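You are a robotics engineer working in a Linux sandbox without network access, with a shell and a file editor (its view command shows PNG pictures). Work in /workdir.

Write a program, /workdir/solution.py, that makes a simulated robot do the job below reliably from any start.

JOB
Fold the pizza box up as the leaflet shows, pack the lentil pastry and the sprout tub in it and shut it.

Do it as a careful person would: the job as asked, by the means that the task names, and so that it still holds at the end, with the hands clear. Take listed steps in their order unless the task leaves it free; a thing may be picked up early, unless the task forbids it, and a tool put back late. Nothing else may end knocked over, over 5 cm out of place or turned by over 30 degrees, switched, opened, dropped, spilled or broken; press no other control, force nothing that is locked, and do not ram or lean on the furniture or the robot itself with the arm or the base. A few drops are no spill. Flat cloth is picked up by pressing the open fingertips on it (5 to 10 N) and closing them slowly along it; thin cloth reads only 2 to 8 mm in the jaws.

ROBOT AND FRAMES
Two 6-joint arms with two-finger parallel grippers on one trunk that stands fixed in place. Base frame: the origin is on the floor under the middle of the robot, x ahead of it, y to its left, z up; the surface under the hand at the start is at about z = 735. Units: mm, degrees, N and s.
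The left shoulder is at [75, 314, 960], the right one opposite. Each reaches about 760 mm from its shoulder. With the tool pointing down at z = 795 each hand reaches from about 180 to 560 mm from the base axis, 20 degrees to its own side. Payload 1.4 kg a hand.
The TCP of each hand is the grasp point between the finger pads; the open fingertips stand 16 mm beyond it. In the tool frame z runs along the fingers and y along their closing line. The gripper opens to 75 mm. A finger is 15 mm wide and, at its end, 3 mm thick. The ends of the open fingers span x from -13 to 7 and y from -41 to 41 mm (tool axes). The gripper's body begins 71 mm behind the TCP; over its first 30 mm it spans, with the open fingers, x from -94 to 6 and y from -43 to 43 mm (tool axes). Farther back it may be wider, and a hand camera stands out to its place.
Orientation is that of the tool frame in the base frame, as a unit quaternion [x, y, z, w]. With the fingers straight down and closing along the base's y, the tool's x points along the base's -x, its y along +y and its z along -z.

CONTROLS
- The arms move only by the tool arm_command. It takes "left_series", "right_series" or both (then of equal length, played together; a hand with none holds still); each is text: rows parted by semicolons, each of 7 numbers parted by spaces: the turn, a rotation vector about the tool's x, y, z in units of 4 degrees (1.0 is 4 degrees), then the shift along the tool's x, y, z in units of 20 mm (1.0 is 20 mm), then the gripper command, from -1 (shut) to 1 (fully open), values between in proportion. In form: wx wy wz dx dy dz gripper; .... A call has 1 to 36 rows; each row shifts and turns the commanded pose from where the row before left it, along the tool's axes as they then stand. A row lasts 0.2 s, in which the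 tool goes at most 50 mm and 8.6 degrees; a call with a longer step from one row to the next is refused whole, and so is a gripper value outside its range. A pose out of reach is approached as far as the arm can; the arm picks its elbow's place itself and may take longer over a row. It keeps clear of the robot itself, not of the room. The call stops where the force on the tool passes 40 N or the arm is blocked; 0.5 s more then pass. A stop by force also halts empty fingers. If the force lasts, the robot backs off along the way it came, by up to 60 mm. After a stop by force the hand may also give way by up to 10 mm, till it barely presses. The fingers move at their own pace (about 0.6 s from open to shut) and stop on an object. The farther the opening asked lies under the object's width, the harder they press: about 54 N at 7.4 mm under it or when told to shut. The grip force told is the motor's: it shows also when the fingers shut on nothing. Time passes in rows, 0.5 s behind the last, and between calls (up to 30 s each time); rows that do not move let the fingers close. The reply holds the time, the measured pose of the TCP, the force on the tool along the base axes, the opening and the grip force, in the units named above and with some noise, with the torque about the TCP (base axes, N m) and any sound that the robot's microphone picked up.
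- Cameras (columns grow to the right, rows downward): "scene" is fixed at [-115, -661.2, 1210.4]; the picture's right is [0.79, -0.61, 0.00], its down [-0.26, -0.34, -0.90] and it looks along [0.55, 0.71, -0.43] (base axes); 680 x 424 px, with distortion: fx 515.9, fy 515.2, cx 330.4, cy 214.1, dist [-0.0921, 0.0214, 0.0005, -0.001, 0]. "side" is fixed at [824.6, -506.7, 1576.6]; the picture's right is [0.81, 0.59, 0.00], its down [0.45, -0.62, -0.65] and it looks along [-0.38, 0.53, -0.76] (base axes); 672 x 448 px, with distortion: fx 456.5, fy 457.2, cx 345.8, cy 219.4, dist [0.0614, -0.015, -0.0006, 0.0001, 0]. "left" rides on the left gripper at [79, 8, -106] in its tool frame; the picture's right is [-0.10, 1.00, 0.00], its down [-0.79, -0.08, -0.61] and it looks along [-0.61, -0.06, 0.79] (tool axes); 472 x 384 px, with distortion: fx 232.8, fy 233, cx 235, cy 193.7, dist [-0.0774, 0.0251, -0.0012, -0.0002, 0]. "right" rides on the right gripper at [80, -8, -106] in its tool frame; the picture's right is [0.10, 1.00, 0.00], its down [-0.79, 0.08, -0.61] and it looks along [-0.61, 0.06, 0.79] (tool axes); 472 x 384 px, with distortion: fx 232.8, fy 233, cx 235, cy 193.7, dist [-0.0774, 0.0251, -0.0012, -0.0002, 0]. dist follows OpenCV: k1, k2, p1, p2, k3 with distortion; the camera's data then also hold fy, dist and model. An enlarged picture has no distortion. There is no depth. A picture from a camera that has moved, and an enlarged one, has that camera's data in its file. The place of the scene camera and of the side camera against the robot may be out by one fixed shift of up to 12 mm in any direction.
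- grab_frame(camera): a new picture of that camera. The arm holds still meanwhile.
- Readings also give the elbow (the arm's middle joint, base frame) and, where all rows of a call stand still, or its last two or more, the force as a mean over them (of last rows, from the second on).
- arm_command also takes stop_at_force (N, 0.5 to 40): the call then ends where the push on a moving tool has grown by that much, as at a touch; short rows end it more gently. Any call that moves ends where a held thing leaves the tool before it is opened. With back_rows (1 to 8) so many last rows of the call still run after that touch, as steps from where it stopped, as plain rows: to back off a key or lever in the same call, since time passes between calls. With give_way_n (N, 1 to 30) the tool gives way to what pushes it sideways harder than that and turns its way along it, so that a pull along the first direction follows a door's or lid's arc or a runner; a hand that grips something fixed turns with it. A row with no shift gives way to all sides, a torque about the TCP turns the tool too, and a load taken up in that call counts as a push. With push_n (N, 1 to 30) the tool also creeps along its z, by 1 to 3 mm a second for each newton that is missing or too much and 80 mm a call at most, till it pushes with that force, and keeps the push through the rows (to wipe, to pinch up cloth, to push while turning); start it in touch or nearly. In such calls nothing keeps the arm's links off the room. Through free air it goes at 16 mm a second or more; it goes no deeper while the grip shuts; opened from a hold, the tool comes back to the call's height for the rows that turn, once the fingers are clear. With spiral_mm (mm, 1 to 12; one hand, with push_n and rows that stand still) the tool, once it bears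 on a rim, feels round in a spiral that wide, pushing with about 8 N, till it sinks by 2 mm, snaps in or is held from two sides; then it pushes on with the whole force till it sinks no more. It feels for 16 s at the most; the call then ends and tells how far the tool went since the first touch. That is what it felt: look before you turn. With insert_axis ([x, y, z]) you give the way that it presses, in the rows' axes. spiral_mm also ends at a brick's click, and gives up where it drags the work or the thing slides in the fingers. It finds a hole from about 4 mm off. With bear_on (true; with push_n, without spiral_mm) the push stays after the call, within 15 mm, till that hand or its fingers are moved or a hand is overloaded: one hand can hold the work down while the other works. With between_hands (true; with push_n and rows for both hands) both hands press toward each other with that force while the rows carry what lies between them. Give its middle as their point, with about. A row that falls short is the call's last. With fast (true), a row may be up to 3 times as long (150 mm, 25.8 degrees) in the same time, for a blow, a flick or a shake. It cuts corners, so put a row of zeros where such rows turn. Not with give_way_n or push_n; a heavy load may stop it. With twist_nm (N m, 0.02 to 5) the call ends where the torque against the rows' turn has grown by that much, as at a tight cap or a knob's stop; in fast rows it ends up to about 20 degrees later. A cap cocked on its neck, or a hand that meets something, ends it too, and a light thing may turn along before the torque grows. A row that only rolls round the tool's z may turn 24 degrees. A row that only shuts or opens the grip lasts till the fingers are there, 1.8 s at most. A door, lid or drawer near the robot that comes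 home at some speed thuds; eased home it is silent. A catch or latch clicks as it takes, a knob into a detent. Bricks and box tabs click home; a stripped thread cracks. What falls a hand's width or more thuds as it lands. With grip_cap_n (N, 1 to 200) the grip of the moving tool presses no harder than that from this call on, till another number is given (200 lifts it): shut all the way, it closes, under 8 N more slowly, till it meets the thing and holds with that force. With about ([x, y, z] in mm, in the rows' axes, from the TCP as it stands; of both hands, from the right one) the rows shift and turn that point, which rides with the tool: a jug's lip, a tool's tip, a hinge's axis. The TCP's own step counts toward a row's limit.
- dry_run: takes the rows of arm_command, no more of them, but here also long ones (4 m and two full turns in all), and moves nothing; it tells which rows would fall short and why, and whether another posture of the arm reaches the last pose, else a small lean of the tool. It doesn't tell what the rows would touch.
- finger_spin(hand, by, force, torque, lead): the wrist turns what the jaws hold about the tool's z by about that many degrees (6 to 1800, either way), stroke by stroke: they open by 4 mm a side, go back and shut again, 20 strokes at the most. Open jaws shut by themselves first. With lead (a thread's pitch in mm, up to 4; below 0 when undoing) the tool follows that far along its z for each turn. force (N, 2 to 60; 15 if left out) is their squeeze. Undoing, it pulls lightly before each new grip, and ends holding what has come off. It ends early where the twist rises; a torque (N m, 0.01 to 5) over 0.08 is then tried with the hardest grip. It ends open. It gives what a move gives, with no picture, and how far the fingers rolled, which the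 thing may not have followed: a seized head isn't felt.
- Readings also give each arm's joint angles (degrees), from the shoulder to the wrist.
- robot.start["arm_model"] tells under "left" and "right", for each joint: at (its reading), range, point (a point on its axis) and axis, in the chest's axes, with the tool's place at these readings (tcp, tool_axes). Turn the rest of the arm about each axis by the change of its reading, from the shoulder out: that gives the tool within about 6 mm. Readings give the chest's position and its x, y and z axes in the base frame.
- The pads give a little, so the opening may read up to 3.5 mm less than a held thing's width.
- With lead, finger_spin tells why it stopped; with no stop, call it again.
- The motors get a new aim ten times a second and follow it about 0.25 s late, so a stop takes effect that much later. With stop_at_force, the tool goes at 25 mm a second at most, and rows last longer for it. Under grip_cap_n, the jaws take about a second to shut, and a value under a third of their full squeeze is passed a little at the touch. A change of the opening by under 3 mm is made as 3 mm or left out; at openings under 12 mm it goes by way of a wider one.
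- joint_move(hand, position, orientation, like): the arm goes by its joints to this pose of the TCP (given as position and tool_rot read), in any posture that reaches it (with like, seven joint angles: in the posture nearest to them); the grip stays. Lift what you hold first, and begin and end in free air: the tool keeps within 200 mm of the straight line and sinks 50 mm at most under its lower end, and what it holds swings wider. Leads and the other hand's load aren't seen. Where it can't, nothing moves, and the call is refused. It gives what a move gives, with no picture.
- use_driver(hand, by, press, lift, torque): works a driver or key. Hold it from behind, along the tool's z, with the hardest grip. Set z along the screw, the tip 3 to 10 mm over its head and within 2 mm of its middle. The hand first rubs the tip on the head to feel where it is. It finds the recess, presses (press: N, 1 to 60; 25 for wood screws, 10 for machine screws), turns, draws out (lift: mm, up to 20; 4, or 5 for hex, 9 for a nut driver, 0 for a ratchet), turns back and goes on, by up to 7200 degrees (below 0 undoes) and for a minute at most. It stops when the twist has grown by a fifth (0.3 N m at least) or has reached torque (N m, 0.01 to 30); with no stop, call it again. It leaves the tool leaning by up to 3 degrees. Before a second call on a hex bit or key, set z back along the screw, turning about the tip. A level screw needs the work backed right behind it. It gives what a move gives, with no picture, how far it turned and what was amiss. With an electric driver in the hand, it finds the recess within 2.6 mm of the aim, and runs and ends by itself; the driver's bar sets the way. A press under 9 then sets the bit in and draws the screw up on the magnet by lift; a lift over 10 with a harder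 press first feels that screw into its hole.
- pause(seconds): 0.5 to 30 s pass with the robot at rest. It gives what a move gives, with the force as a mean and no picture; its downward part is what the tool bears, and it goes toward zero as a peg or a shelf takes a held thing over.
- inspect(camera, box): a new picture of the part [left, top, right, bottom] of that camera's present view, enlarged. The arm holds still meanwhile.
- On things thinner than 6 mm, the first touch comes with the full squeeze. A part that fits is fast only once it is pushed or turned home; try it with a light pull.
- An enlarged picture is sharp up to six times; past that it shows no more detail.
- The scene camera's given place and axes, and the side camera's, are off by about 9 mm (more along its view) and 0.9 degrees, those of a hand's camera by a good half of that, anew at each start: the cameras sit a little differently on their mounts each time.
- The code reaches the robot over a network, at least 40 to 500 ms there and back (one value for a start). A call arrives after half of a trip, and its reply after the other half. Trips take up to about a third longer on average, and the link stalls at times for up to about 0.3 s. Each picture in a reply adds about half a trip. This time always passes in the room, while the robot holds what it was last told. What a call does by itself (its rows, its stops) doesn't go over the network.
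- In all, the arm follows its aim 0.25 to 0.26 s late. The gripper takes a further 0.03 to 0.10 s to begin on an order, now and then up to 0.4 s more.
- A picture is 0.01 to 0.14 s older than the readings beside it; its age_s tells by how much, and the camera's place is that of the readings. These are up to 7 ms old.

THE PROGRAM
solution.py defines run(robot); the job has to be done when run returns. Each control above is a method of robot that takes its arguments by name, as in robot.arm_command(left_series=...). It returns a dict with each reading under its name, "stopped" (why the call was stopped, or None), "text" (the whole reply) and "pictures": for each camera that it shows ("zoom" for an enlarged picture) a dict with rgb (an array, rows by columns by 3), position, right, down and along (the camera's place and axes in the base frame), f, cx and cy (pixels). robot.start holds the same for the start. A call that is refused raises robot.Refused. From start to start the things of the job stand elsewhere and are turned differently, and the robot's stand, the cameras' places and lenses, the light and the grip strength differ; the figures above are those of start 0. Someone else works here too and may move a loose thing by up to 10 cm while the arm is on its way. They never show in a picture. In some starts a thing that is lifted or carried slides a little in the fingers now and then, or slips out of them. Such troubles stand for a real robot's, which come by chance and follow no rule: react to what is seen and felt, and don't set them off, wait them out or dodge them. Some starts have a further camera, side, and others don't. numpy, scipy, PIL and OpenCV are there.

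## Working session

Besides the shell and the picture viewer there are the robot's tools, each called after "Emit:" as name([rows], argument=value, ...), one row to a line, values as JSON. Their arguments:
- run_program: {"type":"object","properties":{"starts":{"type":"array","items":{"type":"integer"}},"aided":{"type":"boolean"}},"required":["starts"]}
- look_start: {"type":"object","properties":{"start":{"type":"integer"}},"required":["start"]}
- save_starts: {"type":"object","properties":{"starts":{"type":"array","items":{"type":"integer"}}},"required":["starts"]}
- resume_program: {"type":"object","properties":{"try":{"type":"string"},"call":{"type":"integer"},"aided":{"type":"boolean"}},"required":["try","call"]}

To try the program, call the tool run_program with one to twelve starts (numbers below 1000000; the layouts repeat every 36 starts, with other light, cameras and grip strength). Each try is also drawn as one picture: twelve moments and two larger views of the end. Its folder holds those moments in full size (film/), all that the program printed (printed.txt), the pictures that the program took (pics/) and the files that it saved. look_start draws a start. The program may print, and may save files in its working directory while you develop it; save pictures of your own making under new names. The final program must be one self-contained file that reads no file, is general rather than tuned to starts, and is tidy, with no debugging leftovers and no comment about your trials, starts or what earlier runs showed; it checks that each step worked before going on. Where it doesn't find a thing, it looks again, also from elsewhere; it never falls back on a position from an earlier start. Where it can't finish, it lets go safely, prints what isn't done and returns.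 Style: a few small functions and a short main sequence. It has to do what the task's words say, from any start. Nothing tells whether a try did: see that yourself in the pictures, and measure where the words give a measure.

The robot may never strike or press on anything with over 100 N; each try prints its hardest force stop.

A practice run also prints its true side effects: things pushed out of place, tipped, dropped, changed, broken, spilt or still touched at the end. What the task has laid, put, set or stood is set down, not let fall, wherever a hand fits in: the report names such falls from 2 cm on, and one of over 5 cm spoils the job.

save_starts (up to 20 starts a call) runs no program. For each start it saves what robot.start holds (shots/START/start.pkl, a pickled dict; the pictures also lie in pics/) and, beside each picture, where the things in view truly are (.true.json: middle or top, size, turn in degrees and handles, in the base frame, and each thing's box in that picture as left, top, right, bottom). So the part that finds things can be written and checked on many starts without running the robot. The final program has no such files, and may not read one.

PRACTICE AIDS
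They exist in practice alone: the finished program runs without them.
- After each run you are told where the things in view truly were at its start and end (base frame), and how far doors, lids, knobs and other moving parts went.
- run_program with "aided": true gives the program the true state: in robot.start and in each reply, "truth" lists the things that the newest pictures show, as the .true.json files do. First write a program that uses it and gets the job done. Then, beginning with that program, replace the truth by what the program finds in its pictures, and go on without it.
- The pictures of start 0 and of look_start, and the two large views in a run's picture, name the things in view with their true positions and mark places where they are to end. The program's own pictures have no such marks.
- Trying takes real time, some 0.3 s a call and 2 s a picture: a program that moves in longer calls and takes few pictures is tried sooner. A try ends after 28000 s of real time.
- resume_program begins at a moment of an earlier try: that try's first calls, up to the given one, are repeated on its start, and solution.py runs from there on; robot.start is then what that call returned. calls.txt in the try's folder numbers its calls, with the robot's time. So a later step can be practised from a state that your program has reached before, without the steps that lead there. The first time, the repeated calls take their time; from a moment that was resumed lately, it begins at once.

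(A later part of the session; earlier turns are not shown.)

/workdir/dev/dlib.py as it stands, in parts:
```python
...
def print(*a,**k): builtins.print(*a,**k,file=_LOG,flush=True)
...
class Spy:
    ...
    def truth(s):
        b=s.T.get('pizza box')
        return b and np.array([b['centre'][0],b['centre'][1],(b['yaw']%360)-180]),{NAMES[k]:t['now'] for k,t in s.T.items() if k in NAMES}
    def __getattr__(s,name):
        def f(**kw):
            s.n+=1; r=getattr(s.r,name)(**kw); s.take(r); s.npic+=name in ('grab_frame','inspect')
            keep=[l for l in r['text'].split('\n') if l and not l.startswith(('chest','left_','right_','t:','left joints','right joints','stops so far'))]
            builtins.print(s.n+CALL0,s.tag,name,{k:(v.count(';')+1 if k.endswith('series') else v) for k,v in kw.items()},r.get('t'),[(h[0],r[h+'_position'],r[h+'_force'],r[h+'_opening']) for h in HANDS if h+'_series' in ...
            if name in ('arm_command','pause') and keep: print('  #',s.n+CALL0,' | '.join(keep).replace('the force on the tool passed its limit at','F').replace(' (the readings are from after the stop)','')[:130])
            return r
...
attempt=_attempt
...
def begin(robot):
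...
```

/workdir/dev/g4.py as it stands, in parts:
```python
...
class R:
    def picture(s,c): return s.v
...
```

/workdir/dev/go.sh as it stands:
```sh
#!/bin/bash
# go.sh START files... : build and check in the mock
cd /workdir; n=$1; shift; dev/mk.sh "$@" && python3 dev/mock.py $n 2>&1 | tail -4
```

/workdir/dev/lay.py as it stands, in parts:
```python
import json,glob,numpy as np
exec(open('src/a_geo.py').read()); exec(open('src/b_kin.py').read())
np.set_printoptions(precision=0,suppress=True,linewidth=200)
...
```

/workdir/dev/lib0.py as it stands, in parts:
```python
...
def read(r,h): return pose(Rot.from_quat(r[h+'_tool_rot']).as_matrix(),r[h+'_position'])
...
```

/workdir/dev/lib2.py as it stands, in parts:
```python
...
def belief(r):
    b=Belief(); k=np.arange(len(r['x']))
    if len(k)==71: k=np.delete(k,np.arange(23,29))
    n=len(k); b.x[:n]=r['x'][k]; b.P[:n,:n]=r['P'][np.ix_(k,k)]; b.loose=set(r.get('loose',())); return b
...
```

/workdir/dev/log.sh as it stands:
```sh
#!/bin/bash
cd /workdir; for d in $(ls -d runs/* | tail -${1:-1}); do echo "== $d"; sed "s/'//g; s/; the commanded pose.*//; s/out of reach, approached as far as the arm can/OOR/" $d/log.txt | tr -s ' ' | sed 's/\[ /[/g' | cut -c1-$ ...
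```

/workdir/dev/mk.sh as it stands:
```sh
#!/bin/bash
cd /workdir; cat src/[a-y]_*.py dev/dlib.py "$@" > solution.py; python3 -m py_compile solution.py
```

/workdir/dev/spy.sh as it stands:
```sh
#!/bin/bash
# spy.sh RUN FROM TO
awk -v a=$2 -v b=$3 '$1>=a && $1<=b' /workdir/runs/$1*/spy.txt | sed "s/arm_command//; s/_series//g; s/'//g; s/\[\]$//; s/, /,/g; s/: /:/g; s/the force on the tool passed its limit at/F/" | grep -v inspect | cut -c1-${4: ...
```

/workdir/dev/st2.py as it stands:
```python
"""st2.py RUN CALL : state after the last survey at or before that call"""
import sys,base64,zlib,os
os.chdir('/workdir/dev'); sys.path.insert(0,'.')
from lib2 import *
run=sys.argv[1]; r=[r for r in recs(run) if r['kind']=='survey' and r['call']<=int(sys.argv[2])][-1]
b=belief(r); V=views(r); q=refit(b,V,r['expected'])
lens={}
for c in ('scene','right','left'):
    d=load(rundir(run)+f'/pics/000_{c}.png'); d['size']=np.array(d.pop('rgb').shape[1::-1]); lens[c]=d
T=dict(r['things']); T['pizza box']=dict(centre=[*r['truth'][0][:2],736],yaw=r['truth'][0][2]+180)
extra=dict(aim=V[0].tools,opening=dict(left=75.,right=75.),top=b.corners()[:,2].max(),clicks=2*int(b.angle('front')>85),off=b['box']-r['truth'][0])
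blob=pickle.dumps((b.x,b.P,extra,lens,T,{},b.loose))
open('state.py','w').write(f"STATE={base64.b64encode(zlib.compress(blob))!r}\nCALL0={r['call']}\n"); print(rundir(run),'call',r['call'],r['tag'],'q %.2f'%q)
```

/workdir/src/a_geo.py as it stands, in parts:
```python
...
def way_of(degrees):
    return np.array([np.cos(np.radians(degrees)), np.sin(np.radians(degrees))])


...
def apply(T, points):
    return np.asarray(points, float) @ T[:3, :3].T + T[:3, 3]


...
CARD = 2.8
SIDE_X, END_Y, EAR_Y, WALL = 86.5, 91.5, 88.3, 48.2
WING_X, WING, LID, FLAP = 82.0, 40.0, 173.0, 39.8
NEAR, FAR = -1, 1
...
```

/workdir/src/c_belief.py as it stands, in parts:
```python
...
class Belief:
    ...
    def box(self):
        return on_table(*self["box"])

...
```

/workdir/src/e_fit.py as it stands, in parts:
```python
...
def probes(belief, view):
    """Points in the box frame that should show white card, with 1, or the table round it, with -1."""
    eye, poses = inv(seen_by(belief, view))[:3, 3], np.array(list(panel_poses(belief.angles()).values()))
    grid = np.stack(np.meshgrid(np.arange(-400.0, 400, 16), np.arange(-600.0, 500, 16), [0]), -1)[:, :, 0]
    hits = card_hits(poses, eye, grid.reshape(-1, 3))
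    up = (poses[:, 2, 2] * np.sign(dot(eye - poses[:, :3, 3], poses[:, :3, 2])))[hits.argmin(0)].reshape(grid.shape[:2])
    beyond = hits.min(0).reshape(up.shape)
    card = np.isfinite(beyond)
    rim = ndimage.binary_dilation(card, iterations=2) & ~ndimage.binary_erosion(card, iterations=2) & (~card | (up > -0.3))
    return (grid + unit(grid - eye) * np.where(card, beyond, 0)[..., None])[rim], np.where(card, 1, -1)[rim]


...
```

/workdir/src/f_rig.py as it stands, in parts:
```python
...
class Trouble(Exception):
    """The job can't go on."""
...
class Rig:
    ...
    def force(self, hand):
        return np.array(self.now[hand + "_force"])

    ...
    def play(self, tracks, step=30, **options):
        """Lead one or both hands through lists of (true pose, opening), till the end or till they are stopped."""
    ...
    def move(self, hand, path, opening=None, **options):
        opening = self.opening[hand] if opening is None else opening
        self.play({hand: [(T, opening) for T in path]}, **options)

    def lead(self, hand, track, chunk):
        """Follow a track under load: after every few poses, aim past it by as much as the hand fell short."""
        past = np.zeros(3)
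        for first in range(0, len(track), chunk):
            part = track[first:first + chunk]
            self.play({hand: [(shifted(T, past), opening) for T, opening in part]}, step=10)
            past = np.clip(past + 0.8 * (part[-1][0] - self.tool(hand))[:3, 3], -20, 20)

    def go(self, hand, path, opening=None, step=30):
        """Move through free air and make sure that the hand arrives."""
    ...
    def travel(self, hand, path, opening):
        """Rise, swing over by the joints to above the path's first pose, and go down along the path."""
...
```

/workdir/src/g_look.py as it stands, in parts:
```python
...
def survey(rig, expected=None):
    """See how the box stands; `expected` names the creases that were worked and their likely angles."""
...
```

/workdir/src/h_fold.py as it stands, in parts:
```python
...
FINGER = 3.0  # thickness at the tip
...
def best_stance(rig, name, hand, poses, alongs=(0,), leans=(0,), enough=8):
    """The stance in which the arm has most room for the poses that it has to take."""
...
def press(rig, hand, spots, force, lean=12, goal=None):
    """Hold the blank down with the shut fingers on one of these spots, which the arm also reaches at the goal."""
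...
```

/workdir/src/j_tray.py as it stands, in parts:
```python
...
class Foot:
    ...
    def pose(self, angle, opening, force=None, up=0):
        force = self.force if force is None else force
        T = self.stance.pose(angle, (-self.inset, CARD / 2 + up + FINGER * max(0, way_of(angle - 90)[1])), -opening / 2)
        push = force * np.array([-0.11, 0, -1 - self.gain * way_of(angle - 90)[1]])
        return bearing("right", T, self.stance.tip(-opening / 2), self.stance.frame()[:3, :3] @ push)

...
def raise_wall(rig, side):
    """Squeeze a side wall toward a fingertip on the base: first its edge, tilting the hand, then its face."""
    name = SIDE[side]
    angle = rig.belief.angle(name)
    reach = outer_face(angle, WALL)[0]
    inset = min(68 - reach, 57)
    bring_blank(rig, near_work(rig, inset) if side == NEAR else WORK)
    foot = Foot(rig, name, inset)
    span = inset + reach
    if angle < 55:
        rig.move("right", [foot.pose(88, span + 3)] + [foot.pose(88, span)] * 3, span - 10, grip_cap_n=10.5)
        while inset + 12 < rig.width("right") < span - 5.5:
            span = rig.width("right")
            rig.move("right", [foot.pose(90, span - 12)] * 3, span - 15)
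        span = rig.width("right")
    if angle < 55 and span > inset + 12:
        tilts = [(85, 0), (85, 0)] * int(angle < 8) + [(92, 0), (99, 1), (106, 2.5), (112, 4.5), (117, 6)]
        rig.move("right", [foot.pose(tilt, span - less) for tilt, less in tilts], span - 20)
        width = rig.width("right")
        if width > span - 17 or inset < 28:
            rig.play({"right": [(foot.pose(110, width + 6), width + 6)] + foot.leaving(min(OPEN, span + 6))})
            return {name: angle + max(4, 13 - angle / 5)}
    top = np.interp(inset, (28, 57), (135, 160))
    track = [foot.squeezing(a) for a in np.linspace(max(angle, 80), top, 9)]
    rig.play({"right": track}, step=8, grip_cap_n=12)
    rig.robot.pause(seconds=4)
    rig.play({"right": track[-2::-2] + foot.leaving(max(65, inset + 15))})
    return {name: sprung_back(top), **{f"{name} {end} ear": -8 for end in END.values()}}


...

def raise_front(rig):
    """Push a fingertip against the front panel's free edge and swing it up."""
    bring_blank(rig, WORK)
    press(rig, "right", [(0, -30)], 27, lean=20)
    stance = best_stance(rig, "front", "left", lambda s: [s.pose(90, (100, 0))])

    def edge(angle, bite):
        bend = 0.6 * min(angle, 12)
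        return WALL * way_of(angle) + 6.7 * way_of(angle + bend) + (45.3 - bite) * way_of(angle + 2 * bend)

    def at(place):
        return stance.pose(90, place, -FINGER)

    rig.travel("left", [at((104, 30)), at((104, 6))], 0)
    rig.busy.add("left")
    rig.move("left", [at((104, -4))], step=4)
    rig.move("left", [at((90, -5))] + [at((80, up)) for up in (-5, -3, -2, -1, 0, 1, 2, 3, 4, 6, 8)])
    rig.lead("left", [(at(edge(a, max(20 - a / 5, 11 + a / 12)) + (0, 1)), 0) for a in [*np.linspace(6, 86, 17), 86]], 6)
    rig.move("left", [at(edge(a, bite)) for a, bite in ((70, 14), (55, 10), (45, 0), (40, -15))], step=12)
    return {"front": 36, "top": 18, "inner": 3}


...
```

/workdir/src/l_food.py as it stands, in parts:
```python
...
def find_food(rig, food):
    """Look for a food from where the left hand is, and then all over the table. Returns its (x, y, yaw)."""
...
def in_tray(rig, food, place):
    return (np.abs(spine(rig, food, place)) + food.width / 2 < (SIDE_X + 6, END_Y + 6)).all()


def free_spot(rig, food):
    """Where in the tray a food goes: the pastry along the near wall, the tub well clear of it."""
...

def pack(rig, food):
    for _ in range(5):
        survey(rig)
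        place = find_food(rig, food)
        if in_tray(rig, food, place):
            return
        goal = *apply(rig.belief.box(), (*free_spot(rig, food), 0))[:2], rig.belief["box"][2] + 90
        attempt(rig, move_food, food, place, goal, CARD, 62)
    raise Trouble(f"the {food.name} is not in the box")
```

View /workdir/dev/m.png

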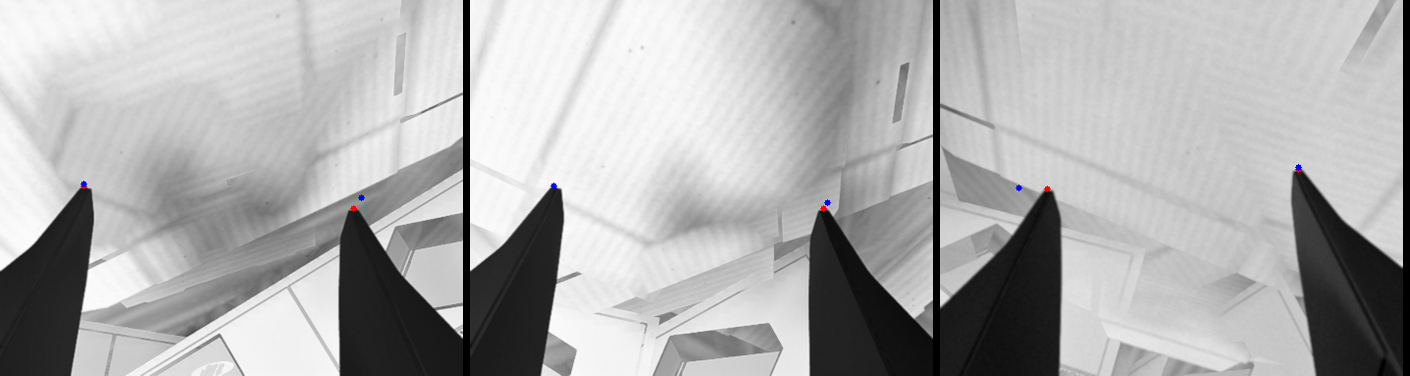

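```bash
cd /workdir && for r in 077_start140 077_start579 077_start324; do echo $r; grep raise_front runs/$r/spy.txt | grep "left_series" | sed "s/arm_command//; s/_series//g; s/'//g; s/\[\]$//; s/, /,/g; s/: /:/g; s/raise_front//" | awk '{print $1,$2,$4}' | awk -F'[][,]' '{ if ($6+0<800) print}' | cut -c1-90; done
```

```text
077_start140
421 {left:12} [(l,[379.4,126.8,787.0],[-0.4,-1.2,1.1],0.0)]
422 {left:3} [(l,[379.2,126.9,763.3],[-0.7,0.3,2.1],0.0)]
423 {left:3} [(l,[378.7,127.0,754.0],[0.2,-0.6,0.5],0.0)]
424 {left:12} [(l,[378.8,116.1,763.6],[1.5,4.5,-1.9],0.0)]
429 {left:6,grip_cap_n:200} [(l,[377.2,102.9,902.2],[0.1,1.7,-1.6],0.0)]
447 {left:12} [(l,[378.9,124.3,787.9],[-0.4,0.2,2.7],0.0)]
448 {left:1} [(l,[377.1,127.3,786.0],[2.6,-1.3,-0.7],0.0)]
449 {left:3} [(l,[377.3,128.5,763.1],[-1.1,0.6,0.0],0.0)]
450 {left:1} [(l,[378.0,127.6,761.3],[3.2,-1.2,-2.0],0.0)]
451 {left:3} [(l,[378.4,126.9,753.3],[-0.2,-0.5,1.3],0.0)]
452 {left:12} [(l,[378.7,116.7,762.3],[3.7,3.3,-1.6],0.0)]
457 {left:6,grip_cap_n:200} [(l,[373.7,101.0,899.6],[-1.9,1.9,-2.0],0.0)]
475 {left:12} [(l,[379.2,124.6,790.5],[0.4,0.2,2.1],0.0)]
476 {left:1} [(l,[376.9,126.1,786.5],[0.0,0.2,0.6],0.0)]
477 {left:3} [(l,[376.5,125.8,761.2],[-1.4,0.4,1.1],0.0)]
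478 {left:1} [(l,[378.3,126.3,762.0],[-2.2,1.2,0.0],0.0)]
479 {left:3} [(l,[377.8,126.9,753.3],[-2.5,1.6,1.5],0.0)]
480 {left:12} [(l,[378.2,116.6,762.7],[0.7,3.3,-1.5],0.0)]
485 {left:6,grip_cap_n:200} [(l,[377.5,101.8,898.8],[-1.0,0.0,-2.4],0.0)]
504 {left:12} [(l,[377.0,125.1,790.7],[-1.1,-0.7,2.7],0.0)]
505 {left:1} [(l,[376.1,126.7,786.1],[-2.0,-0.2,0.4],0.0)]
506 {left:3} [(l,[376.0,127.3,760.1],[0.4,-0.9,1.2],0.0)]
507 {left:1} [(l,[376.8,126.4,761.7],[-0.5,0.3,-0.5],0.0)]
508 {left:3} [(l,[377.0,127.2,751.8],[-1.1,-0.3,1.3],0.0)]
509 {left:12} [(l,[375.7,117.2,761.3],[0.6,4.2,-1.9],0.0)]
514 {left:6,grip_cap_n:200} [(l,[375.2,99.1,896.9],[0.4,0.1,-1.0],0.0)]
077_start579
439 {left:13} [(l,[388.5,135.2,790.0],[0.7,-1.4,0.9],0.0)]
440 {left:1} [(l,[388.5,135.3,785.0],[-1.3,1.0,1.5],0.0)]
441 {left:3} [(l,[388.6,135.6,759.2],[-0.8,0.6,1.3],0.0)]
442 {left:1} [(l,[387.6,135.6,760.4],[0.0,0.3,-1.6],0.0)]
443 {left:3} [(l,[389.6,134.5,752.5],[-0.6,0.7,1.9],0.0)]
444 {left:12} [(l,[389.2,124.6,761.3],[2.1,4.7,-1.2],0.0)]
449 {left:6,grip_cap_n:200} [(l,[388.5,107.6,899.0],[-0.7,1.0,-0.9],0.0)]
466 {left:13} [(l,[387.2,134.8,787.9],[1.0,-1.4,0.4],0.0)]
467 {left:3} [(l,[388.2,134.3,762.6],[-0.8,0.6,0.7],0.0)]
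468 {left:3} [(l,[388.1,133.5,751.7],[-1.5,1.0,1.3],0.0)]
469 {left:12} [(l,[388.1,124.8,762.1],[1.7,4.3,-0.6],0.0)]
474 {left:6,grip_cap_n:200} [(l,[385.8,105.7,897.1],[-3.7,1.1,-1.6],0.0)]
492 {left:13} [(l,[388.9,133.1,786.6],[-0.3,0.1,2.1],0.0)]
493 {left:3} [(l,[387.8,133.8,761.5],[-0.7,0.9,1.7],0.0)]
494 {left:3} [(l,[388.4,134.2,752.7],[-0.5,-0.2,1.4],0.0)]
495 {left:12} [(l,[388.2,124.8,760.9],[0.5,4.4,-2.6],0.0)]
500 {left:6,grip_cap_n:200} [(l,[385.5,107.1,896.9],[-2.2,1.0,-1.0],0.0)]
520 {left:13} [(l,[385.9,135.0,788.7],[0.5,0.0,1.3],0.0)]
521 {left:1} [(l,[387.8,135.0,785.2],[-2.7,0.7,0.3],0.0)]
522 {left:3} [(l,[389.3,134.7,762.6],[-3.3,2.1,1.2],0.0)]
523 {left:3} [(l,[389.8,133.7,752.1],[0.0,0.0,0.5],0.0)]
524 {left:12} [(l,[389.7,125.0,761.4],[-0.4,4.5,-1.7],0.0)]
529 {left:6,grip_cap_n:200} [(l,[390.5,107.9,897.2],[-4.2,2.2,-0.4],0.0)]
077_start324
410 {left:13} [(l,[383.3,138.7,789.2],[0.1,0.6,1.7],0.0)]
411 {left:1} [(l,[383.9,138.6,784.7],[-2.5,1.3,1.0],0.0)]
412 {left:3} [(l,[383.4,138.8,761.0],[0.1,0.3,0.7],0.0)]
413 {left:3} [(l,[384.7,138.9,751.6],[0.0,0.5,2.2],0.0)]
414 {left:12} [(l,[383.2,129.5,759.7],[2.9,2.3,-2.0],0.0)]
419 {left:6,grip_cap_n:200} [(l,[385.8,110.9,895.1],[-5.7,3.6,-1.1],0.0)]
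```

```bash
cd /workdir && f(){ dev/spy.sh $1 $2 $3 200 | sed 's/raise_front//' | cut -c1-80; echo; }; f 077_start140 424 428; f 077_start140 509 513; f 077_start579 495 499; f 077_start579 524 528; f 077_start324 414 418; for r in 072_start13 072_start14 072_start2 072_start31; do grep -c rfront runs/$r/log.txt; done; grep -h rfront runs/07[2-6]*/log.txt; ls runs/077_start140/pics | tail -300 | grep png | awk -F_ '$1>500 && $1<640' | tr '\n' ' '
```

```text
424   {left:12} 861.5 [(l,[378.8,116.1,763.6],[1.5,4.5,-1.9],0.0)] 
425   {left:7} 863.9 [(l,[379.4,94.2,809.1],[0.2,-0.1,-3.7],0.0)] 
426   {left:6} 866.1 [(l,[379.1,54.8,837.3],[-4.4,3.2,0.2],0.0)] 
427   {left:6} 868.3 [(l,[376.8,18.6,840.6],[-1.5,1.6,0.1],0.0)] 
428   {left:9} 871.0 [(l,[378.5,101.6,842.4],[5.6,-3.0,-0.6],0.0)] 

509   {left:12} 1020.8 [(l,[375.7,117.2,761.3],[0.6,4.2,-1.9],0.0)] 
510   {left:7} 1023.1 [(l,[375.4,101.1,807.1],[3.9,0.3,-3.8],0.0)] 
511   {left:7} 1025.5 [(l,[374.9,64.0,837.3],[-2.7,7.6,5.1],0.0)] 
512   {left:7} 1028.0 [(l,[376.1,13.6,841.6],[-2.4,3.4,2.6],0.0)] 
513   {left:10} 1030.9 [(l,[375.8,99.8,839.3],[-2.6,1.1,-0.7],0.0)] 

495   {left:12} 853.1 [(l,[388.2,124.8,760.9],[0.5,4.4,-2.6],0.0)] 
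496   {left:7} 855.1 [(l,[388.0,101.2,805.6],[0.1,0.6,-1.3],0.0)] 
497   {left:7} 857.2 [(l,[386.6,62.8,835.5],[-2.6,1.8,0.4],0.0)] 
498   {left:6} 859.0 [(l,[386.6,28.3,840.2],[-3.4,4.0,0.1],0.0)] 
499   {left:8} 861.3 [(l,[387.0,106.9,839.0],[1.8,-1.5,-0.9],0.0)] 

524   {left:12} 897.8 [(l,[389.7,125.0,761.4],[-0.4,4.5,-1.7],0.0)] 
525   {left:7} 899.9 [(l,[389.6,109.7,805.7],[0.1,3.2,-1.4],0.0)] 
526   {left:7} 902.0 [(l,[388.1,70.0,838.6],[-0.7,7.3,4.2],0.0)] 
527   {left:7} 904.0 [(l,[384.4,22.3,838.1],[-5.4,6.6,0.8],0.0)] 
528   {left:9} 906.5 [(l,[389.0,108.0,839.6],[-1.4,0.8,-0.4],0.0)] 

414   {left:12} 750.6 [(l,[383.2,129.5,759.7],[2.9,2.3,-2.0],0.0)] 
415   {left:7} 752.8 [(l,[383.5,114.8,803.8],[-2.9,3.1,-1.3],0.0)] 
416   {left:7} 754.9 [(l,[382.7,76.5,836.5],[-2.8,8.4,5.3],0.0)] 
417   {left:7} 757.1 [(l,[383.7,26.3,839.0],[-3.0,5.0,2.7],0.0)] 
418   {left:10} 759.9 [(l,[384.8,111.9,837.5],[2.4,-1.5,-0.7],0.0)] 

2
1
1
1
rfront 
rfront front:34 top:17 near:79 NFE:80 far:80 FFE:81
rfront front:30 top:20 near:80 NFE:80 far:81 FFE:80
rfront front:33 top:18 near:79 NFE:81 far:81 FFE:80
rfront front:32 top:18 near:79 NFE:80 far:80 FFE:80
519_zoom.png 520_zoom.png 521_zoom.png 548_zoom.png 549_zoom.png 550_zoom.png 578_zoom.png 579_zoom.png 580_zoom.png 597_zoom.png 598_zoom.png 599_zoom.png 637_zoom.png 638_zoom.png 639_zoom.png 
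```

```bash
cd /workdir && sed -i 's/extra=dict(aim=/extra=dict(edge=250.,aim=/' dev/st2.py && python3 dev/st2.py 077_start140 410 && cat > dev/x1.py <<'E'
def run(robot):
    rig=begin(robot)
    press(rig, "right", [(0, -30)], 27, lean=20)
    def edge(angle, bite):
        bend = 0.6 * min(angle, 12)
        return WALL * way_of(angle) + 6.7 * way_of(angle + bend) + (45.3 - bite) * way_of(angle + 2 * bend)
    stance = best_stance(rig, "front", "left", lambda s: [s.pose(90, (100, 0))])
    for rep in range(3):
      for tilt,deep in ((90,0),(97,0),(104,0),(90,6),(97,6),(104,6)):
        def at(place): return stance.pose(tilt, place, -FINGER)
        rig.travel("left", [at((104, 30)), at((104, 6))], 0) if 'left' not in rig.busy else rig.go("left",[at((104,30)),at((104,6))],step=10)
        rig.busy.add("left")
        rig.move("left", [at((104, -4))], step=4)
        rig.move("left", [at((90, -5))] + [at((80-deep, up)) for up in (-5, -3, -2, -1, 0, 1, 2, 3, 4, 6, 8)])
        f=rig.force("left")
        rig.lead("left", [(at(edge(a, deep+max(20 - a / 5, 11 + a / 12)) + (0, 1)), 0) for a in (6,11,14)], 6)
        rig.picture('scene'); A=rig.robot.truth()[1]
        print(tilt,deep,'%.0f,%.0f,%.0f'%(A['front'],A['top'],A['inner']),'F%.0f'%f[1])
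        rig.move("left",[at((90,15)),at((112,20))],step=10)
E
dev/mk.sh dev/state.py dev/x1.py; grep -n "raise_front" runs/077_start140/spy.txt | head -2 | cut -c1-80; sed -n 1,3p runs/077_start140/calls.txt
```

```text
412:412 raise_front arm_command {'right_series': 1} 838.8 [('r', [362.6, -315.8,
413:413 raise_front arm_command {'right_series': 12} 842.2 [('r', [380.5, -98.0,
1 0.2 s grab_frame
2 3.7 s arm_command
3 7.4 s arm_commandTraceback (most recent call last):
  File "/workdir/dev/st2.py", line 10, in <module>
    T=dict(r['things']); T['pizza box']=dict(centre=[*r['truth'][0][:2],736],yaw=r['truth'][0][2]+180)
                                                      ~~~~~~~~~~~~~^^^^
TypeError: 'NoneType' object is not subscriptable
cat: dev/x1.py: No such file or directory
```

```bash
cd /workdir && python3 - <<'E'
s=open('dev/st2.py').read()
s=s.replace("T=dict(r['things']);","if r['truth'][0] is None: r['truth']=(b['box'],{})\nT=dict(r['things']);")
open('dev/st2.py','w').write(s)
E
python3 dev/st2.py 077_start140 412 && cat > dev/x1.py <<'E'
def run(robot):
    rig=begin(robot)
    press(rig, "right", [(0, -30)], 27, lean=20)
    def edge(angle, bite):
        bend = 0.6 * min(angle, 12)
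        return WALL * way_of(angle) + 6.7 * way_of(angle + bend) + (45.3 - bite) * way_of(angle + 2 * bend)
    stance = best_stance(rig, "front", "left", lambda s: [s.pose(90, (100, 0))])
    for rep in range(3):
      for tilt,deep in ((90,0),(97,0),(104,0),(90,6),(97,6),(104,6)):
        def at(place): return stance.pose(tilt, place, -FINGER)
        rig.travel("left", [at((104, 30)), at((104, 6))], 0) if 'left' not in rig.busy else rig.go("left",[at((104,30)),at((104,6))],step=10)
        rig.busy.add("left")
        rig.move("left", [at((104, -4))], step=4)
        rig.move("left", [at((90, -5))] + [at((80-deep, up)) for up in (-5, -3, -2, -1, 0, 1, 2, 3, 4, 6, 8)])
        f=rig.force("left")
        rig.lead("left", [(at(edge(a, deep+max(20 - a / 5, 11 + a / 12)) + (0, 1)), 0) for a in (6,11,14)], 6)
        rig.picture('scene'); A=rig.robot.truth()[1]
        print(tilt,deep,'%.0f,%.0f,%.0f'%(A['front'],A['top'],A['inner']),'F%.0f'%f[1])
        rig.move("left",[at((90,15)),at((112,20))],step=10)
E
dev/mk.sh dev/state.py dev/x1.py; tail -1 dev/state.py
```

```text
/workdir/runs/077_start140 call 411 fold_ears 1 q 0.87
CALL0=411
```

Emit:
resume_program(try="077_start140", call=411, aided=true)

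```text
start 140: the program ran to its end; ended at 1062 s after 121 calls; force stops 1, the hardest at 47 N; side effects: pie box is still touched; picture: runs/078_start140/film.png
truly, at the start (base frame, mm): pizza box middle [417.0, -25.0, 736.0], turned 175.0 degrees; lentil pastry middle [325.0, 228.0, 749.0], turned -87.0 degrees; pizza box inside top [417.0, -26.0, 738.0], turned 175.0 degrees; sprout tub middle [452.0, 219.0, 752.0], turned -93.0 degrees; pizza box right side middle [307.0, -14.0, 736.0], turned to 0.0 degrees (shut 90.0, open 0.0); pizza box right back ear middle [297.0, -129.0, 736.0], turned to 0.0 degrees (shut 90.0, open 0.0); pizza box back wall middle [407.0, -140.0, 736.0], turned to -0.0 degrees (shut 90.0, open 0.0); pizza box right front ear middle [318.0, 103.0, 736.0], turned to -0.0 degrees (shut 90.0, open 0.0); pizza box inner wall middle [433.0, 145.0, 736.0], turned to 0.0 degrees (shut 90.0, open 0.0); pizza box wall top middle [431.0, 118.0, 736.0], turned to -0.0 degrees (shut 90.0, open 0.0); pizza box right lid wing middle [296.0, -244.0, 736.0], turned to 0.0 degrees (shut 90.0, open 0.0); pizza box front wall middle [428.0, 91.0, 736.0], turned to -0.0 degrees (shut 90.0, open 0.0); pizza box lid middle [397.0, -250.0, 736.0], turned to 0.0 degrees (shut 90.0, open 0.0); pizza box left side middle [528.0, -35.0, 736.0], turned to 0.0 degrees (shut 90.0, open 0.0); pizza box left back ear middle [517.0, -150.0, 736.0], turned to 0.0 degrees (shut 90.0, open 0.0); pizza box left lid wing middle [496.0, -262.0, 736.0], turned to 0.0 degrees (shut 90.0, open 0.0)
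truly, at the end (base frame, mm): pizza box middle [380.0, -64.0, 736.0], turned -179.0 degrees; lentil pastry middle [326.0, 273.0, 750.0], turned -90.0 degrees; pizza box inside top [380.0, -66.0, 738.0], turned -179.0 degrees; sprout tub middle [452.0, 219.0, 752.0], turned -93.0 degrees; pizza box inner wall middle [377.0, 106.0, 737.0], turned to 0.3 degrees (shut 90.0, open 0.0); pizza box wall top middle [378.0, 79.0, 737.0], turned to 0.3 degrees (shut 90.0, open 0.0); pizza box back wall middle [382.0, -180.0, 737.0], turned to 0.3 degrees (shut 90.0, open 0.0); pizza box right back ear middle [319.0, -153.0, 763.0], turned to 89.5 degrees (shut 90.0, open 0.0); pizza box left back ear middle [441.0, -151.0, 761.0], turned to 89.7 degrees (shut 90.0, open 0.0); pizza box right side middle [291.0, -65.0, 761.0], turned to 85.1 degrees (shut 90.0, open 0.0); pizza box front wall middle [378.0, 52.0, 736.0], turned to -0.0 degrees (shut 90.0, open 0.0); pizza box left side middle [467.0, -62.0, 761.0], turned to 88.0 degrees (shut 90.0, open 0.0); pizza box left front ear middle [437.0, 32.0, 762.0], turned to 76.4 degrees (shut 90.0, open 0.0); pizza box right front ear middle [318.0, 31.0, 763.0], turned to 75.9 degrees (shut 90.0, open 0.0); pizza box lid middle [383.0, -290.0, 737.0], turned to -0.3 degrees (shut 90.0, open 0.0); pizza box right lid wing middle [283.0, -295.0, 737.0], turned to 0.2 degrees (shut 90.0, open 0.0)
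truly, parts that move: pizza box right side turns from 90 (shut) to 0 (open) degrees: 0 at the start, 0 to 146.7 on the way, 85.1 at the end; pizza box right back ear turns from 90 (shut) to 0 (open) degrees: 0 at the start, -27.9 to 160.4 on the way, 89.5 at the end; pizza box back wall turns from 90 (shut) to 0 (open) degrees: -0 at the start, -2.9 to 0.8 on the way, 0.3 at the end; pizza box right front ear turns from 90 (shut) to 0 (open) degrees: -0 at the start, -27.9 to 137.2 on the way, 75.9 at the end; pizza box inner wall turns from 90 (shut) to 0 (open) degrees: 0 at the start, -0.1 to 7.3 on the way, 0.3 at the end; pizza box wall top turns from 90 (shut) to 0 (open) degrees: -0 at the start, -0 to 8.2 on the way, 0.3 at the end; pizza box right lid wing turns from 90 (shut) to 0 (open) degrees: 0 at the start, 0 to 0.4 on the way, 0.2 at the end; pizza box front wall turns from 90 (shut) to 0 (open) degrees: -0 at the start, -3.6 to 12.5 on the way, -0 at the end
```

```bash
cd /workdir && sort -n -k1,1 -k2,2 -s runs/078_start140/log.txt | tr '\n' '|'
```

```text
90 0 12,7,6 F3|90 0 -0,1,1 F4|90 0 0,1,1 F4|90 6 11,7,6 F6|90 6 10,7,6 F4|90 6 11,7,6 F4|97 0 12,7,6 F6|97 0 -0,0,1 F7|97 0 12,7,6 F4|97 6 11,8,7 F8|97 6 11,7,6 F5|97 6 11,7,6 F4|104 0 11,8,7 F2|104 0 12,8,7 F2|104 0 0,0,0 F4|104 6 11,8,7 F4|104 6 11,8,7 F5|104 6 12,8,7 F5|
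```

```bash
cd /workdir && python3 - <<'E'
p='src/j_tray.py'; s=open(p).read()
s=s.replace("[at((80, up)) for up in","[at((74, up)) for up in")
s=s.replace("""    rig.lead("left", [(at(edge(a, max(20 - a / 5, 11 + a / 12)) + (0, 1)), 0) for a in [*np.linspace(6, 86, 17), 86]], 6)
""","""    swing = [edge(a, max(27 - a / 3.3, 11 + a / 12)) + (0, 1) for a in [*np.linspace(6, 86, 17), 86]]
    rig.lead("left", [(at(place), 0) for place in swing], 6)
""")
s=s.replace("""    rig.play({"right": track}, step=8, grip_cap_n=12)
""","""    rig.play({"right": track}, step=8, grip_cap_n=12)
    if rig.now["stopped"]:
        raise Trouble(f"the {name} wall slipped off the finger")
""")
open(p,'w').write(s)
E
cat > dev/from.py <<'E'
FIRST=3; LASTSTEP=3
E
dev/mk.sh dev/state.py dev/from.py
```

```text
(no output)
```

Emit:
resume_program(try="077_start140", call=411, aided=true)

```text
start 140: the program ran to its end; ended at 1073 s after 127 calls; force stops 0; side effects: none; picture: runs/079_start140/film.png
truly, at the start (base frame, mm): pizza box middle [417.0, -25.0, 736.0], turned 175.0 degrees; lentil pastry middle [325.0, 228.0, 749.0], turned -87.0 degrees; pizza box inside top [417.0, -26.0, 738.0], turned 175.0 degrees; sprout tub middle [452.0, 219.0, 752.0], turned -93.0 degrees; pizza box right side middle [307.0, -14.0, 736.0], turned to 0.0 degrees (shut 90.0, open 0.0); pizza box right back ear middle [297.0, -129.0, 736.0], turned to 0.0 degrees (shut 90.0, open 0.0); pizza box back wall middle [407.0, -140.0, 736.0], turned to -0.0 degrees (shut 90.0, open 0.0); pizza box right front ear middle [318.0, 103.0, 736.0], turned to -0.0 degrees (shut 90.0, open 0.0); pizza box inner wall middle [433.0, 145.0, 736.0], turned to 0.0 degrees (shut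 90.0, open 0.0); pizza box wall top middle [431.0, 118.0, 736.0], turned to -0.0 degrees (shut 90.0, open 0.0); pizza box right lid wing middle [296.0, -244.0, 736.0], turned to 0.0 degrees (shut 90.0, open 0.0); pizza box front wall middle [428.0, 91.0, 736.0], turned to -0.0 degrees (shut 90.0, open 0.0); pizza box lid middle [397.0, -250.0, 736.0], turned to 0.0 degrees (shut 90.0, open 0.0); pizza box left side middle [528.0, -35.0, 736.0], turned to 0.0 degrees (shut 90.0, open 0.0); pizza box left back ear middle [517.0, -150.0, 736.0], turned to 0.0 degrees (shut 90.0, open 0.0); pizza box left lid wing middle [496.0, -262.0, 736.0], turned to 0.0 degrees (shut 90.0, open 0.0)
truly, at the end (base frame, mm): pizza box middle [381.0, -65.0, 737.0], turned -179.0 degrees; lentil pastry middle [326.0, 273.0, 750.0], turned -90.0 degrees; pizza box inside top [381.0, -67.0, 738.0], turned -179.0 degrees; sprout tub middle [452.0, 219.0, 752.0], turned -93.0 degrees; pizza box lid middle [384.0, -291.0, 736.0], turned to 0.1 degrees (shut 90.0, open 0.0); pizza box lid flap middle [385.0, -397.0, 737.0], turned to 0.2 degrees (shut 90.0, open 0.0); pizza box right lid wing middle [283.0, -296.0, 737.0], turned to 0.3 degrees (shut 90.0, open 0.0); pizza box wall top middle [380.0, 23.0, 785.0], turned to 89.3 degrees (shut 90.0, open 0.0); pizza box left lid wing middle [485.0, -293.0, 737.0], turned to 0.3 degrees (shut 90.0, open 0.0); pizza box right back ear middle [322.0, -154.0, 761.0], turned to 89.6 degrees (shut 90.0, open 0.0); pizza box back wall middle [383.0, -181.0, 737.0], turned to -0.1 degrees (shut 90.0, open 0.0); pizza box front wall middle [380.0, 27.0, 761.0], turned to 89.4 degrees (shut 90.0, open 0.0); pizza box left back ear middle [442.0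, -153.0, 760.0], turned to 89.8 degrees (shut 90.0, open 0.0); pizza box right front ear middle [322.0, 22.0, 761.0], turned to 89.6 degrees (shut 90.0, open 0.0); pizza box inner wall middle [380.0, 19.0, 761.0], turned to 89.8 degrees (shut 90.0, open 0.0); pizza box left front ear middle [437.0, 24.0, 760.0], turned to 89.6 degrees (shut 90.0, open 0.0)
truly, parts that move: pizza box right side turns from 90 (shut) to 0 (open) degrees: 0 at the start, 0 to 90.3 on the way, 89.2 at the end; pizza box right back ear turns from 90 (shut) to 0 (open) degrees: 0 at the start, 0 to 89.6 on the way, 89.6 at the end; pizza box back wall turns from 90 (shut) to 0 (open) degrees: -0 at the start, -1.3 to 0.4 on the way, -0.1 at the end; pizza box right front ear turns from 90 (shut) to 0 (open) degrees: -0 at the start, -0 to 98.6 on the way, 89.6 at the end; pizza box inner wall turns from 90 (shut) to 0 (open) degrees: 0 at the start, -0.7 to 110.2 on the way, 89.8 at the end; pizza box wall top turns from 90 (shut) to 0 (open) degrees: -0 at the start, -1.1 to 98.3 on the way, 89.3 at the end; pizza box right lid wing turns from 90 (shut) to 0 (open) degrees: 0 at the start, 0 to 0.3 on the way, 0.3 at the end; pizza box front wall turns from 90 (shut) to 0 (open) degrees: -0 at the start, -0 to 90.5 on the way, 89.4 at the end
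```

```bash
cd /workdir && dev/log.sh 1; python3 dev/st2.py 077_start140 197 && echo "FIRST=1; LASTSTEP=1" > dev/from.py && dev/mk.sh dev/state.py dev/from.py; tail -1 dev/state.py
```

```text
== runs/079_start140
rfront [381,-64,1] front:5 near:85 NFE:76 NBE:90 far:86 FFE:77 FBE:90 e[-3,6,-0] | rfront front:43 near:80 NFE:80 far:82 FFE:81 e[-3,6,-0] top=14 | crease_top front:38 top:56 e[-3,6,0] |  # 513 heard: click, click | roll_front front:90 top:81 inner:98 near:89 NFE:90 far:90 FFE:90 e[-3,6,0] | seat_tabs top:89 inner:90 e[-2,6,-0] | DONE 127 calls t 1071.0 real 136 | 
/workdir/runs/077_start140 call 196 raise_wall -1 q 0.96
CALL0=196
```

```bash
cd /workdir && dev/spy.sh 079_start140 418 462 200 | sed 's/raise_front//' | grep left | cut -c1-80
```

```text
420   {left:1} 851.0 [(l,[355.2,175.0,1007.0],[1.1,-0.4,0.3],75.0)] 
421   {left:12} 854.3 [(l,[379.7,125.3,785.8],[1.2,-0.9,0.2],0.0)] 
422   {left:1} 855.4 [(l,[378.6,127.8,786.2],[-1.5,0.9,0.9],0.0)] 
423   {left:3} 857.0 [(l,[377.8,128.1,763.4],[1.2,-0.3,1.9],0.0)] 
424   {left:3} 858.5 [(l,[378.1,128.0,754.8],[-0.4,-0.2,0.8],0.0)] 
425   {left:12} 862.0 [(l,[378.8,115.6,763.3],[0.9,5.1,-1.9],0.0)] 
426   {left:6} 864.2 [(l,[378.9,101.7,806.0],[-0.6,2.6,-1.9],0.0)] 
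427   {left:7} 866.6 [(l,[379.0,47.1,837.1],[2.3,-1.5,-1.3],0.0)] 
428   {left:6} 868.7 [(l,[376.7,16.6,840.1],[-2.3,2.8,0.1],0.0)] 
429   {left:9} 871.6 [(l,[377.7,102.2,842.2],[4.6,-3.2,-0.6],0.0)] 
430   {left:6,grip_cap_n:200} 873.8 [(l,[375.3,107.0,902.3],[1.2,-0.1,-1.7],0.0)
432   {left:1} 877.1 [(l,[375.5,106.9,902.3],[0.6,-1.0,-0.8],0.0)] 
433   {left:11} 880.2 [(l,[356.3,174.9,1003.5],[2.3,0.3,0.8],75.0)] 
434   {left:1} 881.4 [(l,[354.6,174.8,1005.8],[5.4,2.6,1.4],75.0)] 
449   {left:1} 904.6 [(l,[354.5,175.0,1005.8],[0.5,0.7,0.1],75.0)] 
450   {left:12} 907.9 [(l,[379.2,126.4,793.7],[0.2,0.1,1.7],0.0)] 
451   {left:1} 909.1 [(l,[377.9,127.6,785.4],[-2.6,1.6,0.7],0.0)] 
452   {left:3} 910.6 [(l,[378.3,126.5,760.9],[0.2,-0.2,1.0],0.0)] 
453   {left:3} 912.1 [(l,[379.1,126.4,751.3],[1.1,0.4,3.9],0.0)] 
454   {left:12} 915.5 [(l,[377.8,116.5,760.0],[0.4,6.2,-0.5],0.0)] 
455   {left:6} 917.8 [(l,[378.1,101.9,800.6],[1.2,4.2,-1.1],0.0)] 
456   {left:7} 920.1 [(l,[377.2,56.9,837.9],[-2.2,5.0,2.5],0.0)] 
457   {left:6} 922.2 [(l,[375.0,12.4,840.1],[-3.3,3.4,0.8],0.0)] 
458   {left:9} 925.1 [(l,[378.4,99.2,837.3],[2.3,-0.3,-1.0],0.0)] 
459   {left:6,grip_cap_n:200} 927.3 [(l,[376.9,98.8,892.0],[0.7,1.0,-0.6],0.0)] 
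461   {left:1} 930.5 [(l,[377.2,98.6,892.0],[1.5,-0.5,-0.7],0.0)] 
462   {left:11} 933.8 [(l,[353.7,174.6,1000.3],[2.7,1.0,-0.2],74.5)] 
```

Emit:
resume_program(try="077_start140", call=196, aided=true)

```text
start 140: the program ran to its end; ended at 593 s after 116 calls; force stops 0; side effects: none; picture: runs/080_start140/film.png
truly, at the start (base frame, mm): pizza box middle [417.0, -25.0, 736.0], turned 175.0 degrees; lentil pastry middle [325.0, 228.0, 749.0], turned -87.0 degrees; pizza box inside top [417.0, -26.0, 738.0], turned 175.0 degrees; sprout tub middle [452.0, 219.0, 752.0], turned -93.0 degrees; pizza box right side middle [307.0, -14.0, 736.0], turned to 0.0 degrees (shut 90.0, open 0.0); pizza box right back ear middle [297.0, -129.0, 736.0], turned to 0.0 degrees (shut 90.0, open 0.0); pizza box back wall middle [407.0, -140.0, 736.0], turned to -0.0 degrees (shut 90.0, open 0.0); pizza box right front ear middle [318.0, 103.0, 736.0], turned to -0.0 degrees (shut 90.0, open 0.0); pizza box inner wall middle [433.0, 145.0, 736.0], turned to 0.0 degrees (shut 90.0, open 0.0); pizza box wall top middle [431.0, 118.0, 736.0], turned to -0.0 degrees (shut 90.0, open 0.0); pizza box right lid wing middle [296.0, -244.0, 736.0], turned to 0.0 degrees (shut 90.0, open 0.0); pizza box front wall middle [428.0, 91.0, 736.0], turned to -0.0 degrees (shut 90.0, open 0.0); pizza box lid middle [397.0, -250.0, 736.0], turned to 0.0 degrees (shut 90.0, open 0.0); pizza box left side middle [528.0, -35.0, 736.0], turned to 0.0 degrees (shut 90.0, open 0.0); pizza box left back ear middle [517.0, -150.0, 736.0], turned to 0.0 degrees (shut 90.0, open 0.0); pizza box left lid wing middle [496.0, -262.0, 736.0], turned to 0.0 degrees (shut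 90.0, open 0.0)
truly, at the end (base frame, mm): pizza box middle [380.0, -61.0, 736.0], turned 180.0 degrees; lentil pastry middle [326.0, 273.0, 750.0], turned -90.0 degrees; pizza box inside top [380.0, -63.0, 738.0], turned 180.0 degrees; sprout tub middle [452.0, 219.0, 752.0], turned -93.0 degrees; pizza box lid middle [380.0, -287.0, 737.0], turned to -0.2 degrees (shut 90.0, open 0.0); pizza box lid flap middle [380.0, -393.0, 737.0], turned to 0.2 degrees (shut 90.0, open 0.0); pizza box right lid wing middle [279.0, -290.0, 737.0], turned to 0.3 degrees (shut 90.0, open 0.0); pizza box right back ear middle [287.0, -176.0, 760.0], turned to -8.3 degrees (shut 90.0, open 0.0); pizza box inner wall middle [380.0, 109.0, 737.0], turned to -0.0 degrees (shut 90.0, open 0.0); pizza box left lid wing middle [481.0, -291.0, 737.0], turned to 0.4 degrees (shut 90.0, open 0.0); pizza box right front ear middle [287.0, 56.0, 760.0], turned to -8.3 degrees (shut 90.0, open 0.0); pizza box wall top middle [380.0, 82.0, 737.0], turned to 0.6 degrees (shut 90.0, open 0.0); pizza box back wall middle [380.0, -177.0, 737.0], turned to 0.2 degrees (shut 90.0, open 0.0); pizza box left back ear middle [471.0, -176.0, 760.0], turned to -0.7 degrees (shut 90.0, open 0.0); pizza box left front ear middle [472.0, 56.0, 760.0], turned to -0.7 degrees (shut 90.0, open 0.0); pizza box front wall middle [380.0, 55.0, 737.0], turned to 0.0 degrees (shut 90.0, open 0.0)
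truly, parts that move: pizza box right side turns from 90 (shut) to 0 (open) degrees: 0 at the start, 0 to 145.2 on the way, 84.6 at the end; pizza box right back ear turns from 90 (shut) to 0 (open) degrees: 0 at the start, -24.9 to 0.1 on the way, -8.3 at the end; pizza box back wall turns from 90 (shut) to 0 (open) degrees: -0 at the start, -0.1 to 0.3 on the way, 0.2 at the end; pizza box right front ear turns from 90 (shut) to 0 (open) degrees: -0 at the start, -25 to 0.1 on the way, -8.3 at the end; pizza box inner wall turns from 90 (shut) to 0 (open) degrees: 0 at the start, 0 to 0 on the way, -0 at the end; pizza box wall top turns from 90 (shut) to 0 (open) degrees: -0 at the start, -0 to 1.2 on the way, 0.6 at the end; pizza box right lid wing turns from 90 (shut) to 0 (open) degrees: 0 at the start, 0 to 0.4 on the way, 0.3 at the end; pizza box front wall turns from 90 (shut) to 0 (open) degrees: -0 at the start, -0 to 0.4 on the way, 0 at the end
```

```bash
cd /workdir && python3 - <<'E'
p='src/j_tray.py'; s=open(p).read()
s=s.replace("""        return stance.pose(90, place, -FINGER)

    rig.travel("left", [at((104, 30)), at((104, 6))], 0)""","""        return stance.pose(np.interp(place[1], (30, 70), (99, 90)), place, -FINGER)

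    rig.travel("left", [at((104, 30)), at((104, 6))], 0)""")
s=s.replace("""    rig.move("left", [at((104, -4))], step=4)
    rig.move("left", [at((90, -5))] + [at((74, up)) for up in (-5, -3, -2, -1, 0, 1, 2, 3, 4, 6, 8)])""","""    rig.move("left", [at((104, -5))], step=4)
    rig.move("left", [at((90, -6))] + [at((74, up)) for up in (-6, -4, -2, -1, 0, 1, 2, 3, 4, 6, 8)])""")
open(p,'w').write(s)
p='src/l_food.py'; s=open(p).read()
i=s.index('def pack(rig')
s=s[:i]+'''def pack(rig, food):
    """Put a food into the tray. One that has slipped into it is taken up again and set in its place."""
    settled = False
    for _ in range(6):
        survey(rig)
        place = find_food(rig, food)
        inside = in_tray(rig, food, place)
        if inside and settled:
            return
        goal = *apply(rig.belief.box(), (*free_spot(rig, food), 0))[:2], rig.belief["box"][2] + 90
        settled = attempt(rig, move_food, food, place, goal, CARD, 62) is not None or inside
    raise Trouble(f"the {food.name} is not in the box")
'''
open(p,'w').write(s)
p='src/a_geo.py'; s=open(p).read()
s='''"""Fold a pizza box from its flat blank, pack a lentil pastry and a sprout tub in it, and shut it.

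A model of the hinged blank is fitted to the cameras' pictures. That tells where the box lies, how each crease stands
and how far the arms' readings are off. Every fold is checked in new pictures and repeated till it holds.
"""
'''+s
open(p,'w').write(s)
E
cat src/[a-y]_*.py > /tmp/s.py; awk 'length>120{print FILENAME": "FNR": "length}' src/*.py; python3 - <<'E'
import ast,re,collections
s=open('/tmp/s.py').read(); t=ast.parse(s)
cnt=collections.Counter(re.findall(r'[A-Za-z_]\w*',s))
for n in ast.walk(t):
    if isinstance(n,(ast.FunctionDef,ast.ClassDef)) and cnt[n.name]<2: print('unused def',n.name)
    if isinstance(n,ast.Name) and isinstance(n.ctx,ast.Store) and cnt[n.id]<2: print('unused name',n.id)
    if isinstance(n,ast.FunctionDef):
        names=collections.Counter(x.id for x in ast.walk(n) if isinstance(x,ast.Name) and isinstance(x.ctx,ast.Load))
        for a in n.args.args:
            if a.arg not in names and a.arg!='self': print('unused arg',n.name,a.arg)
        for x in ast.walk(n):
            if isinstance(x,ast.Name) and isinstance(x.ctx,ast.Store) and x.id not in names and x.id!='_': print('unused local',n.name,x.id)
        if n.end_lineno-n.lineno>28: print('long',n.name,n.end_lineno-n.lineno)
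    if isinstance(n,ast.Attribute) and isinstance(n.ctx,ast.Store) and cnt[n.attr]<2: print('unused attr',n.attr)
E
```

```text
src/e_fit.py: 172: 123
long blank_panels 29
long raise_wall 29
unused def run
unused def __getitem__
unused name WING
```

```bash
cd /workdir && python3 - <<'E'
p='src/e_fit.py'; s=open(p).read()
s=s.replace("""    rim = ndimage.binary_dilation(card, iterations=2) & ~ndimage.binary_erosion(card, iterations=2) & (~card | (up > -0.3))
""","""    rim = ndimage.binary_dilation(card, iterations=2) & ~ndimage.binary_erosion(card, iterations=2)
    rim &= ~card | (up > -0.3)
""")
open(p,'w').write(s)
p='src/a_geo.py'; s=open(p).read()
s=s.replace("WING_X, WING, LID, FLAP = 82.0, 40.0, 173.0, 39.8","WING_X, LID, FLAP = 82.0, 173.0, 39.8")
open(p,'w').write(s)
E
awk 'length>120{print FILENAME": "FNR": "length}' src/*.py; dev/go.sh 7 && dev/mk.sh
```

```text
mock ok 696 calls 1184 s {'let_go/l': 6, 'raise_lid/r': 1}
```

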